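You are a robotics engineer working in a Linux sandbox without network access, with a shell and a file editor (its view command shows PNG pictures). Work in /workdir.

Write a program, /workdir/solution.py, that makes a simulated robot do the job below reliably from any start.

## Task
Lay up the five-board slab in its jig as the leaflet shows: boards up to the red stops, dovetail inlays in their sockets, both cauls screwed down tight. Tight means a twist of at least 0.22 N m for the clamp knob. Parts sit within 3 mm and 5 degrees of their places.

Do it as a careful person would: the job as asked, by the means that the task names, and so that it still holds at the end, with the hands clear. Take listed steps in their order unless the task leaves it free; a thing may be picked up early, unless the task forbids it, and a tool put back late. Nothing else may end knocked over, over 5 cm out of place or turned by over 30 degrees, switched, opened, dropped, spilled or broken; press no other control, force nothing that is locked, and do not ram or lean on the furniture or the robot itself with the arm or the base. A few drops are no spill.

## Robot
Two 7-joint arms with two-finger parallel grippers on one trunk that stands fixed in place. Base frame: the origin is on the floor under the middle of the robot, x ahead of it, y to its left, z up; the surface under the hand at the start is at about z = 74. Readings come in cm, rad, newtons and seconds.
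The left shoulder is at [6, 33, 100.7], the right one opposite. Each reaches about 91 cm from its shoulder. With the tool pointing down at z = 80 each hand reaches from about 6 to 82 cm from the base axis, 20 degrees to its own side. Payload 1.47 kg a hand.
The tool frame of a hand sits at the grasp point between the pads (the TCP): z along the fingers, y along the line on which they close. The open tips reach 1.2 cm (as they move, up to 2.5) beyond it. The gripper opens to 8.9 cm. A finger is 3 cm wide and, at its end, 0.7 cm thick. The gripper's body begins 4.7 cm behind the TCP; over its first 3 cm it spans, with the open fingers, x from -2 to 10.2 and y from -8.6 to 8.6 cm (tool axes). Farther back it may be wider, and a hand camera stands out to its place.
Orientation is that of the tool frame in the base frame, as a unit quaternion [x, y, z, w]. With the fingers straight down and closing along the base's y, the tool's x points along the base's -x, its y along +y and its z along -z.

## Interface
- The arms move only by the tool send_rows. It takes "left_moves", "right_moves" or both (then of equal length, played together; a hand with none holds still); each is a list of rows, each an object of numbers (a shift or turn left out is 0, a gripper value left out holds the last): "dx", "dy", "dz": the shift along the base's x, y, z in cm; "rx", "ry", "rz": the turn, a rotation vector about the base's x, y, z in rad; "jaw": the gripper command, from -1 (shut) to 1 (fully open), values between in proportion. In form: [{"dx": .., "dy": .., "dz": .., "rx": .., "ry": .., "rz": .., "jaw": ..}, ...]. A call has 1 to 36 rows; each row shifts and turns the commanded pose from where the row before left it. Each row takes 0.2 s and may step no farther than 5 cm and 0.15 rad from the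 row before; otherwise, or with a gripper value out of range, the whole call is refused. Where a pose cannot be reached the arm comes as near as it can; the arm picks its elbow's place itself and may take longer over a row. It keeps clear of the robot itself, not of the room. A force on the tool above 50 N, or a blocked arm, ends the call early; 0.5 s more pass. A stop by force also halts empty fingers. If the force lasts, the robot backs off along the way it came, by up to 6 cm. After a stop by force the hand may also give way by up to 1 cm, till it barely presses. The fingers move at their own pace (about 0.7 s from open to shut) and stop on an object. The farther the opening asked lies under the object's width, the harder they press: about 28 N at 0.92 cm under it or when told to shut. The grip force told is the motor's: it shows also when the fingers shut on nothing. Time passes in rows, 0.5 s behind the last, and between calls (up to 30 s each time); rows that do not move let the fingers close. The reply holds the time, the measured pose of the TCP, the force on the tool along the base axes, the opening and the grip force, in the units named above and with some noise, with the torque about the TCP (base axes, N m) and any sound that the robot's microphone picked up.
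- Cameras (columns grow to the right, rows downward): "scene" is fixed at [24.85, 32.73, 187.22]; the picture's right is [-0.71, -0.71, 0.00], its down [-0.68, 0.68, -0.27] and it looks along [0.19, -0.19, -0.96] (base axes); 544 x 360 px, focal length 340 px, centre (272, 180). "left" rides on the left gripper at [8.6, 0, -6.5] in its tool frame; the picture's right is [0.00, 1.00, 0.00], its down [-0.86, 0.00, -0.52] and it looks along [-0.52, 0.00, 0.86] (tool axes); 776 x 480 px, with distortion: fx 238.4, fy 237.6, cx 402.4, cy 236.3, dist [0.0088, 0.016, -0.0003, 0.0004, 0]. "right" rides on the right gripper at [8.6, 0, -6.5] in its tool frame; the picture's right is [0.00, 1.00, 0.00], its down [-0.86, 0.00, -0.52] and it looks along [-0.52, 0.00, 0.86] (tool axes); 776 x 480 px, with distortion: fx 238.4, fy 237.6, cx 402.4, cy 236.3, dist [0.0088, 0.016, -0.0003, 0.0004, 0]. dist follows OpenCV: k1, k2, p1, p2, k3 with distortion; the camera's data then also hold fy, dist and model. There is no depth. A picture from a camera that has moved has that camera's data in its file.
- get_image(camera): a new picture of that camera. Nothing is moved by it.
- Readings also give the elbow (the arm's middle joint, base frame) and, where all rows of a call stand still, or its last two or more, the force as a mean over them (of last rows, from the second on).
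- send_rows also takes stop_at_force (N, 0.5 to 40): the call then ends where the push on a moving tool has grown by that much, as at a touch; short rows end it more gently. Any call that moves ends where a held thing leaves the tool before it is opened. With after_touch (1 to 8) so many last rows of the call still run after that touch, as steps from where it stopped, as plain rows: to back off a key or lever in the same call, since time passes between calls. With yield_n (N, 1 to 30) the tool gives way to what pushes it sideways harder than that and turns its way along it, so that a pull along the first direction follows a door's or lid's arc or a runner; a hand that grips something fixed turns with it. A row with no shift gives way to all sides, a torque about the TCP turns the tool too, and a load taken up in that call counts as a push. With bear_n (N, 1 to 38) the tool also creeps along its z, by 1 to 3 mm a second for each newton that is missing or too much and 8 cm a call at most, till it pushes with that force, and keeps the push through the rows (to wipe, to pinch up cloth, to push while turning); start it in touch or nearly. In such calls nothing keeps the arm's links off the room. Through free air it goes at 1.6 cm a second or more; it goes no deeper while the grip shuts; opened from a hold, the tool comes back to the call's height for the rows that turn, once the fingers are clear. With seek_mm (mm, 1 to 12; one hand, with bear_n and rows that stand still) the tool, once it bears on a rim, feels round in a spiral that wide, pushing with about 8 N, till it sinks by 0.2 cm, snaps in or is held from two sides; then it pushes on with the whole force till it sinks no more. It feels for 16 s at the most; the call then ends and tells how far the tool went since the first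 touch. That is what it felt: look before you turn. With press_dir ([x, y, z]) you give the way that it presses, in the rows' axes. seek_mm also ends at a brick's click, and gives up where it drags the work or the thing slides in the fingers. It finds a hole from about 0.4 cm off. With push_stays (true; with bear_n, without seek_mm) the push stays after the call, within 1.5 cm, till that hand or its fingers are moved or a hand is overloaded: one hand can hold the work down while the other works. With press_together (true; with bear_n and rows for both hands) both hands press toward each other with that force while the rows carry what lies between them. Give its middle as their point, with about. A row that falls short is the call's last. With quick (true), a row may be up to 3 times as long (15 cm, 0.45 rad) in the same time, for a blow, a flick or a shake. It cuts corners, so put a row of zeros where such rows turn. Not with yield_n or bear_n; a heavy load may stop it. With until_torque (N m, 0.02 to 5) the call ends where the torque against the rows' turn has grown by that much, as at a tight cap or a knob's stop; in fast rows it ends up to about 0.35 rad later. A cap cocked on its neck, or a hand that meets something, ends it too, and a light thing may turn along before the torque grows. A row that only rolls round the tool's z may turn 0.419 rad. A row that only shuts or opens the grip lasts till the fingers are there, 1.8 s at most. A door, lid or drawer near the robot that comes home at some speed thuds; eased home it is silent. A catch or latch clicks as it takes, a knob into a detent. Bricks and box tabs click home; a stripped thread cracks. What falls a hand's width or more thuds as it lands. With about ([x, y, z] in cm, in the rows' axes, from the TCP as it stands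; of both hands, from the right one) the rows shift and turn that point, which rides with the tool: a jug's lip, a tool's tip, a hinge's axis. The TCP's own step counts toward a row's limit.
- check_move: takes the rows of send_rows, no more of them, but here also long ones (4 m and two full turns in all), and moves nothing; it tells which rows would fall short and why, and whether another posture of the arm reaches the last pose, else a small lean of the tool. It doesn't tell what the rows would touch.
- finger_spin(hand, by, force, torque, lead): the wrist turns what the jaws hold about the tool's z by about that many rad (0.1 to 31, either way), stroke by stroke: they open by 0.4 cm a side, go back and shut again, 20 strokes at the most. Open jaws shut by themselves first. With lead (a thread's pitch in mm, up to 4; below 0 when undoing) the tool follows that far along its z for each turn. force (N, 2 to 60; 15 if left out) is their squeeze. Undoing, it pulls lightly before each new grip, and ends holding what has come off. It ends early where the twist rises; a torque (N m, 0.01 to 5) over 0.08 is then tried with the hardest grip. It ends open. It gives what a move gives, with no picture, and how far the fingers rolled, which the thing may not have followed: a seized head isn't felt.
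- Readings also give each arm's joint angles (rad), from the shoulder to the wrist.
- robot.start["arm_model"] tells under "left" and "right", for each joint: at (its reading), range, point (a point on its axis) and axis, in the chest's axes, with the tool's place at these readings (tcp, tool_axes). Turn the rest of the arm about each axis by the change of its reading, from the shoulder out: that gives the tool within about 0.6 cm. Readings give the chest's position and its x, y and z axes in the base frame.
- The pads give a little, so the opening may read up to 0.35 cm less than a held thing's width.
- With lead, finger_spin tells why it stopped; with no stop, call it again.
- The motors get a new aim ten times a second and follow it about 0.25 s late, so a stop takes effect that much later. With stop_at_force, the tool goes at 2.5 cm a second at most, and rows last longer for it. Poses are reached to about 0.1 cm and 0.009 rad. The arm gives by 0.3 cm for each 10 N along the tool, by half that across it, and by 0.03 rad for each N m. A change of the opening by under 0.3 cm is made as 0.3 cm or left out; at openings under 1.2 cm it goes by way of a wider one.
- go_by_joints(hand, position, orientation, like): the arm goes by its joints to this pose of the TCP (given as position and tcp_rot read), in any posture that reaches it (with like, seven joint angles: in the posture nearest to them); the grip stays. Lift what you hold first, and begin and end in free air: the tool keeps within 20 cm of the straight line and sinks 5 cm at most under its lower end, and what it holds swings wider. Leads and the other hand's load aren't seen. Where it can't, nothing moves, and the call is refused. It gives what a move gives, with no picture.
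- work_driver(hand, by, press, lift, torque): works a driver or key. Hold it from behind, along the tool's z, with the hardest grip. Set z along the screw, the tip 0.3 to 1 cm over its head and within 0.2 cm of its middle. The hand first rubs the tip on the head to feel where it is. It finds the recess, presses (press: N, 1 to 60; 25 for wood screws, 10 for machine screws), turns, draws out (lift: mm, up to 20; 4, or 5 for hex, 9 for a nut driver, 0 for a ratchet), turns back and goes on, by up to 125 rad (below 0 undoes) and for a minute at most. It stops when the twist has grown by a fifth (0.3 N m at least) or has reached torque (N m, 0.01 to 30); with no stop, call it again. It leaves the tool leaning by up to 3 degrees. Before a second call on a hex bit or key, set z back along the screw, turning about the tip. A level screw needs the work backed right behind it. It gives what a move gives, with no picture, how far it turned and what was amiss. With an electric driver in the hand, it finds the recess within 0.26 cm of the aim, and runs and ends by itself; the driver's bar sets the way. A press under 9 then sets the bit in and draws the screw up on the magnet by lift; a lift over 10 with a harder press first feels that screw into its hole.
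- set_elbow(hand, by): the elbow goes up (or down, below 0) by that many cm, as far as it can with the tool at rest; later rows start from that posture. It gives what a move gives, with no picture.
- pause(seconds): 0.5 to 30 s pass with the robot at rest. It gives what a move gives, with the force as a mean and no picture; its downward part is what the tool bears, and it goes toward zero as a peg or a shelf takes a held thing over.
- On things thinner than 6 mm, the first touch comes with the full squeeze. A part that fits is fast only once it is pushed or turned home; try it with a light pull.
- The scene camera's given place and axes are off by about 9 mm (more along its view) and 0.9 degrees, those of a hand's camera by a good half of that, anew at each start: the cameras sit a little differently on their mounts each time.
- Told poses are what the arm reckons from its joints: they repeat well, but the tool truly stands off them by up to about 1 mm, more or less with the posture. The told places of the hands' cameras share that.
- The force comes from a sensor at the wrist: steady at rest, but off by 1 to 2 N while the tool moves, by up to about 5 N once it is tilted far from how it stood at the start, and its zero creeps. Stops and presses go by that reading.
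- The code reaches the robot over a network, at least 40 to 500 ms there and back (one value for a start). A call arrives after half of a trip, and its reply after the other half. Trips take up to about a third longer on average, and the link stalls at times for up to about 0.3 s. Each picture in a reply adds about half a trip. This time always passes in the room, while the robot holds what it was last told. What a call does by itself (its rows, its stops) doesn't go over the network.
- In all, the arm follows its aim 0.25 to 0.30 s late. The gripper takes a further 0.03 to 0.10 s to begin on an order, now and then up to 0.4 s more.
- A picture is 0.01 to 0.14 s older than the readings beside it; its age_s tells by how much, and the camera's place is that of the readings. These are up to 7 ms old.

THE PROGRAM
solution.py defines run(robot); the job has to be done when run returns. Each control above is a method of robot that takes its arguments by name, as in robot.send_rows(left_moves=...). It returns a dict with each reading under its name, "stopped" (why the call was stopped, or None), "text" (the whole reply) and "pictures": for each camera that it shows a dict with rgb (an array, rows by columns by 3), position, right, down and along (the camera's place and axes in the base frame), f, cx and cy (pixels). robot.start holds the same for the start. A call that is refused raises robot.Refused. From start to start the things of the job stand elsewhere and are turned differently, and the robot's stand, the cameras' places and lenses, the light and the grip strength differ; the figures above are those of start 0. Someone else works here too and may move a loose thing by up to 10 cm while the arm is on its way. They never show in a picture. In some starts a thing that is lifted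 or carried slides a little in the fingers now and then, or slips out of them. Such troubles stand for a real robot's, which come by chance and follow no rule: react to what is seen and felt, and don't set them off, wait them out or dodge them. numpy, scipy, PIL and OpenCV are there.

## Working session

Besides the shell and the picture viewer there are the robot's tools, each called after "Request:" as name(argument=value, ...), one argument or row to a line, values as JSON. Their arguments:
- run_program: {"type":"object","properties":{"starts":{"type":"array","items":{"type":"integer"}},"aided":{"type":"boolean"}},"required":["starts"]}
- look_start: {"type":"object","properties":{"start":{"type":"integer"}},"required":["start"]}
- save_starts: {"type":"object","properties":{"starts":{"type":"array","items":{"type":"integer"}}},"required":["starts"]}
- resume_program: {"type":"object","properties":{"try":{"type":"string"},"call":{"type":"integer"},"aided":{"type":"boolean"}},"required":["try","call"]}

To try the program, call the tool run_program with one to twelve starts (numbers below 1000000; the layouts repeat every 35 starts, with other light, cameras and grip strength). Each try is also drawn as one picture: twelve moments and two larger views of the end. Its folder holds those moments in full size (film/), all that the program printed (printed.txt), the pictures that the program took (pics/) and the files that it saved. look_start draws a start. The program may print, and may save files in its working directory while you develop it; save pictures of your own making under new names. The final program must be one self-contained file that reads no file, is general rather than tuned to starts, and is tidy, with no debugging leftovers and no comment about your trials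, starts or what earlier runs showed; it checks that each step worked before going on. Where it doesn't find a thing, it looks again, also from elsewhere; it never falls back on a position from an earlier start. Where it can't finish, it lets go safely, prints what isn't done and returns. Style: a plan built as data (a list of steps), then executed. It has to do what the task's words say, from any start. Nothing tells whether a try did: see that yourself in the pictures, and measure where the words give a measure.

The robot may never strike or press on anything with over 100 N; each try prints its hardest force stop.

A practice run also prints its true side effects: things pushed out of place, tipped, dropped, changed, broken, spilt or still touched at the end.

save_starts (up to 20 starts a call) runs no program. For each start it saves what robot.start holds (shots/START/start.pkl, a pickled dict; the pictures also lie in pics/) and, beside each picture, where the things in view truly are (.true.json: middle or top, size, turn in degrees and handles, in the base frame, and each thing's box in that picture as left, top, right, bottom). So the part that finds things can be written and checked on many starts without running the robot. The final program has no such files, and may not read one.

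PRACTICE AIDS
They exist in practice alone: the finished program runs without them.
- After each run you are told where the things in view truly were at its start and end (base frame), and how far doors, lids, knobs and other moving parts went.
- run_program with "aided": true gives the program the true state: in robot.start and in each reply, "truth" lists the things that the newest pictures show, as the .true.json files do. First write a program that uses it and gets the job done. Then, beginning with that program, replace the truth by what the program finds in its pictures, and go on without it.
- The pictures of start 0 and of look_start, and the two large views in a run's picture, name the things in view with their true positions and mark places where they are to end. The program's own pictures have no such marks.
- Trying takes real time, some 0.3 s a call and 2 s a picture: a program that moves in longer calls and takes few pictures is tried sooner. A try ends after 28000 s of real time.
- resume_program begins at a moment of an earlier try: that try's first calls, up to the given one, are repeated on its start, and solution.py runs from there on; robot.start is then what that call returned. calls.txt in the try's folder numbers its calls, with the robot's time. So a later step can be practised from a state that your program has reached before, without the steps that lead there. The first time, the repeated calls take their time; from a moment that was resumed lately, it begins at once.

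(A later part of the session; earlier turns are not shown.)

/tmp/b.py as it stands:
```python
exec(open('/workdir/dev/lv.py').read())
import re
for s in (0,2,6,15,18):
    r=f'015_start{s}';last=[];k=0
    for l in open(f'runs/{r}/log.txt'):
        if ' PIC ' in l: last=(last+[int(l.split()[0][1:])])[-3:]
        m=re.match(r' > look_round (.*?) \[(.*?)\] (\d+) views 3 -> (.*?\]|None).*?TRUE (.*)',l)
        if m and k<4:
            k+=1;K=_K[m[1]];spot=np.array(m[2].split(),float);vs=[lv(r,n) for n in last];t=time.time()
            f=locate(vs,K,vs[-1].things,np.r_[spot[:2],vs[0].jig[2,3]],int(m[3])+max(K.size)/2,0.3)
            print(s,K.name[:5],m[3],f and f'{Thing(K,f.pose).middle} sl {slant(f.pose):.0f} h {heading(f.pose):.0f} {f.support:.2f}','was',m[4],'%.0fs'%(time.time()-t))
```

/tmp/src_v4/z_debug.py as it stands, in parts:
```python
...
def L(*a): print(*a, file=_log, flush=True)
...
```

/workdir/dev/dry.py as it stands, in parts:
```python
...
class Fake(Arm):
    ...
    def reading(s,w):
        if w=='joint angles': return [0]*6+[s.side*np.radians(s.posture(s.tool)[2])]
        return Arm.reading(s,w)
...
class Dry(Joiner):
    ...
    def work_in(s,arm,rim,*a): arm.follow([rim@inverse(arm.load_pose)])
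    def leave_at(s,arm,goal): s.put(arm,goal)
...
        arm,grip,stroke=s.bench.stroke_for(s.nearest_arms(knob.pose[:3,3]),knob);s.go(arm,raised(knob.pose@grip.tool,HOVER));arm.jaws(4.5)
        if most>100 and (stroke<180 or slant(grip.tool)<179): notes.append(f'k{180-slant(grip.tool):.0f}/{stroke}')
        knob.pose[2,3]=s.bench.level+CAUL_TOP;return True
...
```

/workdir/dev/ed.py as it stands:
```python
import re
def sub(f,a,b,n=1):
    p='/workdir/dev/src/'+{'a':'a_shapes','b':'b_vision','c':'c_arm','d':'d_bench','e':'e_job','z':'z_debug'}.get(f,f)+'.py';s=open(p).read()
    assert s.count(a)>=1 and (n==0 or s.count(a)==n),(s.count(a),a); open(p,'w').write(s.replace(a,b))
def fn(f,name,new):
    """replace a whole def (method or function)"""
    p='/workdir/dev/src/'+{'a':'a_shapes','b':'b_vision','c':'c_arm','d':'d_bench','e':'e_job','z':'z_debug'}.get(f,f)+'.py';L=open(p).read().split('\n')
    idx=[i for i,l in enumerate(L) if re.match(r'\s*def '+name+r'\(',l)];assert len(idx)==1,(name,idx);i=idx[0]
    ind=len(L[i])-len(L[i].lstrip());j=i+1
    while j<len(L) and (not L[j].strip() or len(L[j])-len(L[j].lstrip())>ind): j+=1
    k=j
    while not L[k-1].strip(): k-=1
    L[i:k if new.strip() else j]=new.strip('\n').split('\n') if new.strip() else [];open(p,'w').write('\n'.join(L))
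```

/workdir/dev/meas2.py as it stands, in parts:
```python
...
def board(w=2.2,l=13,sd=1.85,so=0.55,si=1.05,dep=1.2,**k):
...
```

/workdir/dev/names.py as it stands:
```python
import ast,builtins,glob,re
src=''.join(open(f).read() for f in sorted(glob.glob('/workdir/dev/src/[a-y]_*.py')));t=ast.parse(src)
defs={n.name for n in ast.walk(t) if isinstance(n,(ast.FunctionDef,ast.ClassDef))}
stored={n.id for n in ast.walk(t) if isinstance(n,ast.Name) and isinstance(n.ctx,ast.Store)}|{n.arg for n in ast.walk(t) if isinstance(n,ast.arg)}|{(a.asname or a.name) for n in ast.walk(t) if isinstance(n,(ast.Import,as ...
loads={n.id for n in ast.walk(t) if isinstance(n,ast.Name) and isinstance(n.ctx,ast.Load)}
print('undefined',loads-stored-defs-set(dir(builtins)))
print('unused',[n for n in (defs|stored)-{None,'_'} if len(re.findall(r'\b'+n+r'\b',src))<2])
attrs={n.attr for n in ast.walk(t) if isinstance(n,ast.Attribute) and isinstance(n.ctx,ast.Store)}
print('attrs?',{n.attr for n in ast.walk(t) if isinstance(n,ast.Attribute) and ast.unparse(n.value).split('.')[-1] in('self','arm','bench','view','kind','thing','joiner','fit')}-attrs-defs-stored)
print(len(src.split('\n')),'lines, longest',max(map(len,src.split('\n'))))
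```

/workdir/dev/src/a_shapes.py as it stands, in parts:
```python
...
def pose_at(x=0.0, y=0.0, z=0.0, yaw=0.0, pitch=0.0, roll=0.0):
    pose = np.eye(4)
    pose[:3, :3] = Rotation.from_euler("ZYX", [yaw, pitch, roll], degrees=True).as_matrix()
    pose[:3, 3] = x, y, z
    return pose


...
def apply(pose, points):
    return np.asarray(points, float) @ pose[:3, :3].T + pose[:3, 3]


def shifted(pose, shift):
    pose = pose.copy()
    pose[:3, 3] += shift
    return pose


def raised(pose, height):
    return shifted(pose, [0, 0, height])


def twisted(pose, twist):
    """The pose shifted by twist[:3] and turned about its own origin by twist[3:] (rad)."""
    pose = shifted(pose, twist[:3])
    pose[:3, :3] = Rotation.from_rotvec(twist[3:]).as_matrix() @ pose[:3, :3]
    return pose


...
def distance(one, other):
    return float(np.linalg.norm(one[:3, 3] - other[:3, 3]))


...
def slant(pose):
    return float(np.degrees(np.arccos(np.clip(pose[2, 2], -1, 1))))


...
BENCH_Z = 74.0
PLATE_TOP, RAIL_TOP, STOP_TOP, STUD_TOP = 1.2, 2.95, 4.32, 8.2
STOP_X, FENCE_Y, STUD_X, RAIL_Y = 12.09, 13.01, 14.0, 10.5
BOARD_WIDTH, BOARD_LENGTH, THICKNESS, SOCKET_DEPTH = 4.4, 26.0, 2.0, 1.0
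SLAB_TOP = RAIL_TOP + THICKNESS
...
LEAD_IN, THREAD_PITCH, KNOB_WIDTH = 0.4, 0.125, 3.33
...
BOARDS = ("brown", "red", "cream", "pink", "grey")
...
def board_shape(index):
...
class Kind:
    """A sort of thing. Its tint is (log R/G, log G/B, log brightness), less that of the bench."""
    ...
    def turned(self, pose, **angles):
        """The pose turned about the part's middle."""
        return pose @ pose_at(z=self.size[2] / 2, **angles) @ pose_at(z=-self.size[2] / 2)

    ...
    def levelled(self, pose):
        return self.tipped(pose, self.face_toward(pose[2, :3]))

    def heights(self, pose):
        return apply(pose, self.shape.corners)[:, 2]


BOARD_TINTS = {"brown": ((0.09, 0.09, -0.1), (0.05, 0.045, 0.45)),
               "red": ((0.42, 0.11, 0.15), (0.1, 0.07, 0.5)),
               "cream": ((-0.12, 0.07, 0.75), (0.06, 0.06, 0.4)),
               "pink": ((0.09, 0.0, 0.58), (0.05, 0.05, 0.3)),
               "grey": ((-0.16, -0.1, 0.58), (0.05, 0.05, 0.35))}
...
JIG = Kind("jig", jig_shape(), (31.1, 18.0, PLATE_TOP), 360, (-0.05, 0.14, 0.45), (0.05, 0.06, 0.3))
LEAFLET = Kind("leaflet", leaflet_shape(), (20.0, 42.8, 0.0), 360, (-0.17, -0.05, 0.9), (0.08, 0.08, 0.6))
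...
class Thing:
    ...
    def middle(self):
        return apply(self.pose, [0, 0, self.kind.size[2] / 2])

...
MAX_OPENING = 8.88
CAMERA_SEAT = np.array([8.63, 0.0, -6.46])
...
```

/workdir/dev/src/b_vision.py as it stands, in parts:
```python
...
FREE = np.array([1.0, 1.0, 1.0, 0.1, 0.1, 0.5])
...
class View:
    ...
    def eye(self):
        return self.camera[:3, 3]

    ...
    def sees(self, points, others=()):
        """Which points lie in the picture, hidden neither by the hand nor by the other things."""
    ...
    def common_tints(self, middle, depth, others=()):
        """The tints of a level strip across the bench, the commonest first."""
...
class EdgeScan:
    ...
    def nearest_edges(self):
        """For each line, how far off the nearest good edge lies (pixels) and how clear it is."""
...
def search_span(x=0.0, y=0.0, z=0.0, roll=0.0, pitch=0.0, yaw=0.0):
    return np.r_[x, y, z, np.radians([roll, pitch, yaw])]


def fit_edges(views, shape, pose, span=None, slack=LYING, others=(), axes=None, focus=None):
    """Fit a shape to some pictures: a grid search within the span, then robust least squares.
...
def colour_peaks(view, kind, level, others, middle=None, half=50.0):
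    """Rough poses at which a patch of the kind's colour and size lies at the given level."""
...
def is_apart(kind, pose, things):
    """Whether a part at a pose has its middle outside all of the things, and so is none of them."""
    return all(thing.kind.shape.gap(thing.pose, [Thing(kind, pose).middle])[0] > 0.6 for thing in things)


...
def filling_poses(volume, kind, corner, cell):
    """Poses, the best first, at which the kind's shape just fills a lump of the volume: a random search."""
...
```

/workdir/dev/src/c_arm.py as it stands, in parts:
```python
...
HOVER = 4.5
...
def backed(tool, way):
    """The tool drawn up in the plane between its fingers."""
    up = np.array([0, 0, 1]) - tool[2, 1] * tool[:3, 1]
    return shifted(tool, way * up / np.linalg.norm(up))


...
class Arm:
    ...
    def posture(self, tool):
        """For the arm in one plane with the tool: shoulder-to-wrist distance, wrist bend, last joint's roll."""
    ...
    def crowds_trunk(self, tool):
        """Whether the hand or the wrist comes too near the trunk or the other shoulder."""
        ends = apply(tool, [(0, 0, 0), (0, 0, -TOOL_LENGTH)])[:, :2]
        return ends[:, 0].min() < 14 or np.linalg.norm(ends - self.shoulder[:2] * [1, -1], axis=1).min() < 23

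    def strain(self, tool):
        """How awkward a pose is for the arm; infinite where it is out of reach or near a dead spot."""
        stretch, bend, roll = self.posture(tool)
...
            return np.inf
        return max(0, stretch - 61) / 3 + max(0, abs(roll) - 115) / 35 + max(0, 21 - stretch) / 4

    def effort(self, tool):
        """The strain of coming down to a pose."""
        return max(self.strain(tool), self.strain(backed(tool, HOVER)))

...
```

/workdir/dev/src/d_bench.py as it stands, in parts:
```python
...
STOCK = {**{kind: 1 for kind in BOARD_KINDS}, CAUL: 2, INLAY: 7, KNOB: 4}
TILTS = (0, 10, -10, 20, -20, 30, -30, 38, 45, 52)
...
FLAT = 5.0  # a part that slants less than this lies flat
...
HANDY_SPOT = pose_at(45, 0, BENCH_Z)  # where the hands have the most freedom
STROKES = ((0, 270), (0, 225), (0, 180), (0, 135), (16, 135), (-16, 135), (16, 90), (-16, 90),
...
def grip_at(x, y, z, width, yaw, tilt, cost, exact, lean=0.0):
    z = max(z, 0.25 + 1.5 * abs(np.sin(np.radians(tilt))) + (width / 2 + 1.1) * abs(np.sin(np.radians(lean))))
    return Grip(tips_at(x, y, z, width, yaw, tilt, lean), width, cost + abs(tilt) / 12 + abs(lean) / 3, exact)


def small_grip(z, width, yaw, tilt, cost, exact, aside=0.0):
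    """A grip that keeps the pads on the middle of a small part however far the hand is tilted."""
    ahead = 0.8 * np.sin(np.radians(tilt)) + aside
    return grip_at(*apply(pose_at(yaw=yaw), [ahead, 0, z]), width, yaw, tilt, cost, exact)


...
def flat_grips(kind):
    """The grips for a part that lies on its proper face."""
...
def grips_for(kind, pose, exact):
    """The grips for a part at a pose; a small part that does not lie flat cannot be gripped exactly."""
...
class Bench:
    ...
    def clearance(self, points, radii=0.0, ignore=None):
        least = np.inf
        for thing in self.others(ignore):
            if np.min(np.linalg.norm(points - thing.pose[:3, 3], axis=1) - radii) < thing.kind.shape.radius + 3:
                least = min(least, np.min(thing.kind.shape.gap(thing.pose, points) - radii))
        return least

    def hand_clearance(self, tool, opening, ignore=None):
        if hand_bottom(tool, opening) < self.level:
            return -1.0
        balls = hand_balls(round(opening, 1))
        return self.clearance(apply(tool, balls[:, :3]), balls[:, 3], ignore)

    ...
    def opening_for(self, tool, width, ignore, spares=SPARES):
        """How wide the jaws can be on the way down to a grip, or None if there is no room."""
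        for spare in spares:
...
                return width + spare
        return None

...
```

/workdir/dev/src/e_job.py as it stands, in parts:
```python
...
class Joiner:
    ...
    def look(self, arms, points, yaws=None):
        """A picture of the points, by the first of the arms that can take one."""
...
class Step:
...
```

```bash
cd /workdir; rm -rf /tmp/src_v4; cp -r dev/src /tmp/src_v4; cat > /tmp/reflow.txt <<'E'
@a:179-181
        notch = ((side, -neck), (inner, -wing), (inner, wing), (side, neck))
        notches = [[(sign * x, sign * (y + dy)) for x, dy in notch] for y in sockets]
        flank = [(sign * side, -sign * end), *sum(notches, []), (sign * side, sign * end)]
@a:262-263
BOARD_SIZE = BOARD_WIDTH, BOARD_LENGTH, THICKNESS
BOARD_KINDS = [Kind(f"{colour} board", board_shape(index), BOARD_SIZE, 360, *BOARD_TINTS[colour])
               for index, colour in enumerate(BOARDS)]
@b:49
        bent = np.c_[x * gain + 2 * p1 * x * y + p2 * (r2 + 2 * x * x),
                     y * gain + p1 * (r2 + 2 * y * y) + 2 * p2 * x * y]
@b:75
        in_strip = abs(grid[..., 0] - middle[0]) < depth
        tints = tints[in_strip][self.sees(grid[in_strip], others)]
@b:161
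        findings = [(scan.chosen, scan.jacobian, *scan.nearest_edges()) for scan in scans]
        chosen, jacobian, offsets, clarity = map(np.concatenate, zip(*findings))
@b:173
    shares = shape.weights[chosen] ** 2 * [along_x, ~along_x]
    support = np.mean([matched @ share / (share.sum() + 0.5) for share in shares])
@b:270-271
    cells = dice.choice(chance.size, 1500, p=chance / chance.sum())
    places = corner + cell * np.transpose(np.unravel_index(cells, volume.shape))
    most_slant = np.pi if kind.small else 0.2
    turns = Rotation.from_euler("ZYX", dice.uniform(-1, 1, (1500, 3)) * [np.pi, most_slant, most_slant])
@b:279-280
        best, places = np.r_[best, new][chosen], np.r_[places, new_places][chosen]
        turns = Rotation.concatenate([turns, new_turns])[chosen]
    return [twisted(np.eye(4), twist) @ heart for twist in np.c_[places, turns.as_rotvec()][best > 0.1]]
@b:288-289
        gaps = [thing.kind.shape.gap(thing.pose, outline).min() for thing in known]
        gap = min(outline[:, 2].min() - middle[2], *gaps)
        misfit = max(0, -gap - 0.15, min(gap - 0.2, 0.4))
        return fit.support + 0.015 * fit.pose[2, 2] - 0.5 * misfit if is_apart(kind, fit.pose, kin) else -1.0
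@b:299
    guesses = [kind.turned(rough, **angles)
               for rough in filling_poses(volume, kind, corner, cell)[:60:6] for angles in ({}, alike)]
@b:303
                 for fit in sorted(fits, key=merit)[-keep:]
                 for pitch, angles, way in product((0, 180), ({}, alike), (0.3, 0.9))]
@b:314
            for peak in colour_peaks(view, JIG, BENCH_Z, ())[:1]:
                yield from (peak, peak @ pose_at(yaw=180))
@b:317-318
        fits = [fit_edges([view], JIG.shape, raised(guess, height), search_span(1.8, 1.8, yaw=3), FREE)
                for height in (-0.8, 0, 0.8)]
        best = max(fits, key=lambda fit: fit.support)
        best = fit_edges([view], JIG.shape, best.pose, search_span(0.3, 0.3, 0.5), FREE)
@b:351
    fits = [fit_edges([view], LEAFLET.shape, guess, search_span(2, 2.5, yaw=4))
            for guess in sorted(guesses, key=rim_contrast)[-8:]]
@c:43
    knee = (np.interp(opening, [0, 5.3, MAX_OPENING], [4.2, 6.4, 7.7]),
            np.interp(opening, [0, MAX_OPENING], [-4.5, -6.5]))
@c:124
        least_bend = 12 if stretch < 54 else -18
        if not 17 < stretch < 64.0 or abs(roll) > 150 or bend < least_bend or self.crowds_trunk(tool):
@c:145
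            roll = self.posture(tool)[2]
            if tool is self.aim:
                roll = np.degrees(self.side * self.reading("joint angles")[6])
@c:203
            errors = apply(self.tool, points) - apply(target, points)
            if np.linalg.norm(errors[:, :2], axis=1).max() < tolerance * (1 + trial / 8):
@c:208
        """Turn the tool about the upright through a point, at a rate (rad a row); tell why it stopped early."""
@d:40
        return [grip_at(sign * along, 0, 0.3, 3.0, 90 - 90 * sign, tilt, abs(along) / 6, along > 5 and abs(tilt) <= 20)
@d:43
            for yaw, along, tilt, lean in product((90, -90), (0, 2, -2, 4, -4, 6, -6), TILTS[:7], (0, 5, -5, 9, -9))]
@d:49
    bearing = np.degrees(np.arctan2(level_axis[1], level_axis[0]))
    frame = pose_at(*Thing(kind, pose).middle[:2], corners[:, 2].min(), bearing)
@d:56
            ahead = aside * (1 if kind.small else 3)
            grip = small_grip(np.ptp(corners[:, 2]) - depth, width, yaw, tilt, extra, False, ahead)
@d:64
    face_up = slant(pose) < (FLAT if kind.small else 45)
    grips = [grip for grip in flat_grips(kind) if face_up and (grip.exact or not exact)]
@d:82
        return [thing for thing in self.things if thing.kind in ([kind] if kind else STOCK) and not thing.placed]
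@d:106
            square = max(slant(thing.pose), abs(turn)) < FLAT
            if thing.kind is kind and np.hypot(x, y) < 0.35 and -0.3 < z < leeway and square:
@d:166
            for height, angle, back in product(EYE_HEIGHTS, (0, 10, 20, 30), (-12, -6, 0, 4, 8, 13, 19, 26)):
@d:168
                cost = np.linalg.norm(eye) + 0.3 * abs(back) + 3 * rank
                options.append((cost, shifted(tool, eye - tool[:3, :3] @ CAMERA_SEAT)))
@d:198
            gaps = (self.hand_clearance(backed(tool, lift), width + spare, ignore) for lift in (0, 2, HOVER))
            if all(gap > 0.2 * spare for gap in gaps):
@d:204
        holds = [(grip.cost + arm.effort(pose @ grip.tool), arm, grip)
                 for grip, arm in product(grips_for(thing.kind, pose, exact), arms)]
@d:209
        return ((cost, arm, grip) for cost, arm, grip in self.holds(arms, thing, pose, False)
                if self.opening_for(pose @ grip.tool, grip.width, thing, spares))
@d:217-218
            roll = arm.posture(pose @ grip.tool)[2]
            ends = [(arm.effort(goal @ grip.tool) + abs(arm.posture(goal @ grip.tool)[2] - roll) / 400, goal)
                    for goal in goals]
@d:229
        """The (arm, grip, angle) for long clockwise strokes at a knob on its stud, with the most upright hand."""
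@d:233
            if all(np.isfinite(arm.effort(tool)) and self.hand_clearance(tool, KNOB_WIDTH + 1.2, knob) > 0.15
                   for tool in tools):
@d:238
        """The (arm, tool, shift) by which finger tips pressed on a part can slide it free for a grip, or None."""
@d:242
        outline = outline[outline[:, 2] > thing.middle[2] - 0.5]
        top = np.ptp(kind.heights(kind.levelled(thing.pose))) / 2
@d:247
            gaps = (self.clearance(outline + share * shift, ignore=thing) for share in (0.25, 0.5, 0.75, 1))
            if on_bench and all(gap > least for gap in gaps):
@d:273
            for pose in poses:
                if self.clearance(apply(raised(pose, lift), thing.kind.shape.points[::3]), ignore=thing) > 1.5:
                    yield pose
@d:276
        """Pairs of a pose at which to let a part go and the pose in which it then lies, in its resting place's frame.
@d:283
        righting = (20 if kind.small else 41, 0)
        angles = {1: [(0, 0)], 0: [righting, (90, 90)], -1: [(105, 90), (180, 180)]}[round(face[2])]
@d:304
            tool = place @ attitude @ grip.tool
            if np.isfinite(cost) and id(place) not in used and self.opening_for(tool, grip.width, thing, (1.3,)):
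@d:309
        """The (arm, grip, pose of letting go, pose of rest) after which a part can go to a goal, or is better off."""
@d:316
                handier = distance(place, HANDY_SPOT) < distance(thing.pose, HANDY_SPOT) - 4
                if handier or slant(rest) < slant(thing.pose) - FLAT:
@e:94
        tints = [view.common_tints(jig[:3, 3], 19, bench.things)[0] for view, _ in sightings]
        arm.bench_tint = np.median(tints, axis=0)
@e:124
        spots = sorted([np.r_[near[:2], bench.level + 2.5], *grid], key=lambda spot: np.linalg.norm(spot - near))
        for spot in spots[:patches]:
@e:156
        yaws = [yaw + turn for turn in (0, 30, -30, 60, -60, 90, -90, 180)]
        view = self.look([arm], apply(thing.pose, thing.kind.shape.corners), yaws)
@e:199-200
            slack = [0.5, 0.1, 0.3, 0.015, 0.15, 0.015] if exact else [0.5, 0.3, 0.3, 0.1, 0.15, 0.1]
            lenience = 0 if exact else 0.12
        fits = [fit_edges([view], kind.shape, tool @ arm.load_pose, span, np.array(slack), axes=tool[:3, :3])
                for span in spans]
@e:205
        possible = [0, 0, slide[2] > 0.2, 0, 0, 0] if kind.small else [1, 0, 1, 0, 1, 0]
        arm.load_pose = twisted(arm.load_pose, slide * possible)
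@e:247
        bench, outline = self.bench, apply(thing.pose, thing.kind.shape.points)
        options = product((11, 7, 4), (10, 20, 30, 38, 45, 50), (0, 3, -3), self.arms, (0, 180))
        for pull, tilt, along, arm, side in options:
@e:252-255
            strains = (arm.strain(tool) for tool in (hook, raised(hook, HOVER), shifted(hook, drawn)))
            hand_gaps = (bench.hand_clearance(shifted(hook, share * drawn), 7.0, thing) for share in (0, 0.5, 1))
            if (drawn[0] < 0 and np.isfinite(max(strains)) and min(hand_gaps) > 0.5
                    and all(bench.clearance(outline + share * drawn, ignore=thing) > room
                            for share, room in ((0.3, 0.3), (0.6, 0.3), (1, 1.8)))):
@e:392
        """Bring the load over its place, after a look down on that; return the picture and the load as it hung then."""
@e:442
            fit = fit_edges([view], board.kind.shape, place, search_span(0.4, 0.4, yaw=1),
                            others=[*bench.others(board), load], focus=goal[:3, 3])
@e:466
        depth = STUD_TOP - SLAB_TOP
        self.work_in(arm, raised(goal, depth), [(-STUD_X, 0, 0), (STUD_X, 0, 0)], 0.7, depth)
@e:591
        plan += [Step(f"run down the {end} {side} knob", "start_knob", (x, y))
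                 for end, x in (("far", STUD_X), ("near", -STUD_X))]
E
python3 - <<'E'
import re,glob
ed={}
for blk in ('\n'+open('/tmp/reflow.txt').read()).split('\n@')[1:]:
    h,*t=blk.rstrip('\n').split('\n');f,r=h.split(':');r=[int(x) for x in r.split('-')]
    ed.setdefault(f,[]).append((r[0],r[-1],t))
for f,es in ed.items():
    p=glob.glob(f'/workdir/dev/src/{f}_*.py')[0];L=open(p).read().split('\n')
    for a,b,t in sorted(es,reverse=True):
        assert len(L[a-1])>120,(f,a,L[a-1]); L[a-1:b]=t
    open(p,'w').write('\n'.join(L))
exec(open('/workdir/dev/ed.py').read())
sub('d',"HANDY_SPOT =","EYE_HEIGHTS = (14, 17, 20, 24, 28, 33, 39)\nHANDY_SPOT =")
s=open('/workdir/dev/dry.py').read().replace('def turn_knob(s,knob,most,rate):','def turn_knob(s,knob,most,rate,q):');open('/workdir/dev/dry.py','w').write(s)
E
python3 dev/names.py; awk 'length>120{print FILENAME":"FNR":"$0}' dev/src/[a-y]_*.py
(OMP_NUM_THREADS=1 python3 dev/dry.py 0 0 2 13 17 34 15 > /tmp/d0.txt 2>&1 & OMP_NUM_THREADS=1 python3 /tmp/b.py 2>&1 | tail -8; wait); cat /tmp/d0.txt
```

```text
undefined set()
unused []
attrs? set()
1920 lines, longest 120
15 caul 10 [73.63 -5.91 74.96] sl 1 h -89 0.93 was [73.65 -5.91 74.94] 8s
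15 caul 10 [73.62 -5.93 74.94] sl 2 h -89 0.92 was [73.64 -5.93 74.91] 8s
15 caul 10 [73.61 -5.95 74.91] sl 2 h -89 0.88 was [74.08 -5.93 74.4 ] 8s
15 caul 10 [73.63 -5.92 74.93] sl 2 h 91 0.92 was [74.08 -5.91 74.44] 8s
18 brown 10 [53.92 41.11 74.96] sl 0 h 0 0.76 was [53.93 41.11 74.96] 9s
18 inlay 10 [66.46 -0.87 80.09] sl 0 h -20 0.84 was [66.48 -0.86 80.08] 8s
18 inlay 4 [66.47 -0.86 80.18] sl 0 h -20 0.78 was [66.47 -0.84 80.17] 8s
18 knob 10 [ 47.87 -26.02  75.2 ] sl 5 h 20 0.55 was [ 47.77 -26.01  75.1 ] 6s
Traceback (most recent call last):
  File "/workdir/dev/dry.py", line 71, in <module>
    try: getattr(j,step.skill)(*step.arguments)
         ~~~~~~~~~~~~~~~~~~~~~^^^^^^^^^^^^^^^^^
  File "/tmp/all.py", line 1829, in inspect_slab
    fit = fit_edges([view], part.kind.shape, part.pose, search_span(0.3, 0.3), others=bench.others(part))
  File "/tmp/all.py", line 466, in fit_edges
    scans = scans_at(pose, ways)
  File "/tmp/all.py", line 459, in scans_at
    return [scan for scan in (EdgeScan(view, shape, pose, others, ways) for view in views) if scan.seen]
                             ^^^^^^^^^^^^^^^^^^^^^^^^^^^^^^^^^^^^^^^^^^^^^^^^^^^^^^^^^^^^^
  File "/tmp/all.py", line 459, in <genexpr>
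    return [scan for scan in (EdgeScan(view, shape, pose, others, ways) for view in views) if scan.seen]
                              ~~~~~~~~^^^^^^^^^^^^^^^^^^^^^^^^^^^^^^^^^
  File "/tmp/all.py", line 407, in __init__
    facing = ~shape.hides(pose, points, view.eye, -0.02)
                                        ^^^^^^^^
AttributeError: 'NoneType' object has no attribute 'eye'
```

```bash
cd /workdir && cat dev/build.sh && grep -n "class Dry" -A12 dev/dry.py | head -40 && grep -n "look_at_slab\|inspect_slab" dev/dry.py dev/src/*.py
```

```text
#!/bin/bash
# build.sh [final | "extra python lines"]
cd /workdir
if [ "$1" = final ]; then cat dev/src/[a-y]_*.py > solution.py; else cat dev/src/[a-z]_*.py > solution.py; echo "$1" >> solution.py; fi
python3 -m py_compile solution.py
25:class Dry(Joiner):
26-    def look_closely(s,arm,thing,yaw):
27-        s.look([arm], apply(thing.pose, thing.kind.shape.corners), [yaw + turn for turn in (0, 30, -30, 60, -60, 90, -90, 180)])
28-        if not getattr(thing,'moved',0) and rng.random()<MOVE:
29-            thing.moved=1
30-            for _ in range(50):
31-                a=rng.uniform(0,6.3);p=twisted(thing.pose,np.r_[rng.uniform(3,9)*np.array([np.cos(a),np.sin(a)]),0,0,0,rng.uniform(-.1,.1)])
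32-                pts=apply(p,thing.kind.shape.points)
33-                if s.bench.clearance(pts[pts[:,2]>s.bench.level+.5]*[1,1,0]+[0,0,s.bench.level+.6],ignore=thing)>0.5 and apply(inverse(s.bench.jig),pts)[:,0].min()>-21:
34-                    thing.pose=p;s.last=f'{thing.kind.name} {P(p)}';return False
35-        thing.moved=1
36-        return True
37-    def pick(s,arm,thing,grip):
dev/src/e_job.py:343:    def look_at_slab(self):
dev/src/e_job.py:349:        bench, view = self.bench, self.look_at_slab()
dev/src/e_job.py:534:    def inspect_slab(self):
dev/src/e_job.py:536:        bench, view = self.bench, self.look_at_slab()
dev/src/e_job.py:605:    return plan + [Step("check the slab", "inspect_slab", attempts=2), Step("clear the hands", "finish")]
```

```bash
cd /workdir && sed -i 's/^class Dry(Joiner):/class Dry(Joiner):\n    def inspect_slab(s): s.look_at_slab()/' dev/dry.py && OMP_NUM_THREADS=1 timeout 550 python3 dev/dry.py 0 0 2 13 17 2>&1 | tail -20; dev/build.sh final; python3 dev/names.py; wc -l solution.py
```

```text
2 ok drag ri rk k16/135 k16/135 9s
13 ok rp ri ri ri ri ri k30/90 rk 12s
17 ok drag rp ri k16/135 k24/90 7s
undefined set()
unused []
attrs? set()
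1920 lines, longest 120
1919 solution.py
```

```bash
cd /workdir && dev/build.sh final && python3 dev/names.py && wc -l solution.py && grep -n "truth\|open(\|CHAOS\|RESUME\|log(" solution.py | head; cp solution.py /tmp/solution_final_v5.py; rm -rf /tmp/src_v5; cp -r dev/src /tmp/src_v5
```

```text
undefined set()
unused []
attrs? set()
1920 lines, longest 120
1919 solution.py
322:    logs = np.log(rgb + 1.0)
323:    return np.stack([logs[..., 0] - logs[..., 1], logs[..., 1] - logs[..., 2], np.log(rgb.mean(axis=-1) + 1)], axis=-1)
```

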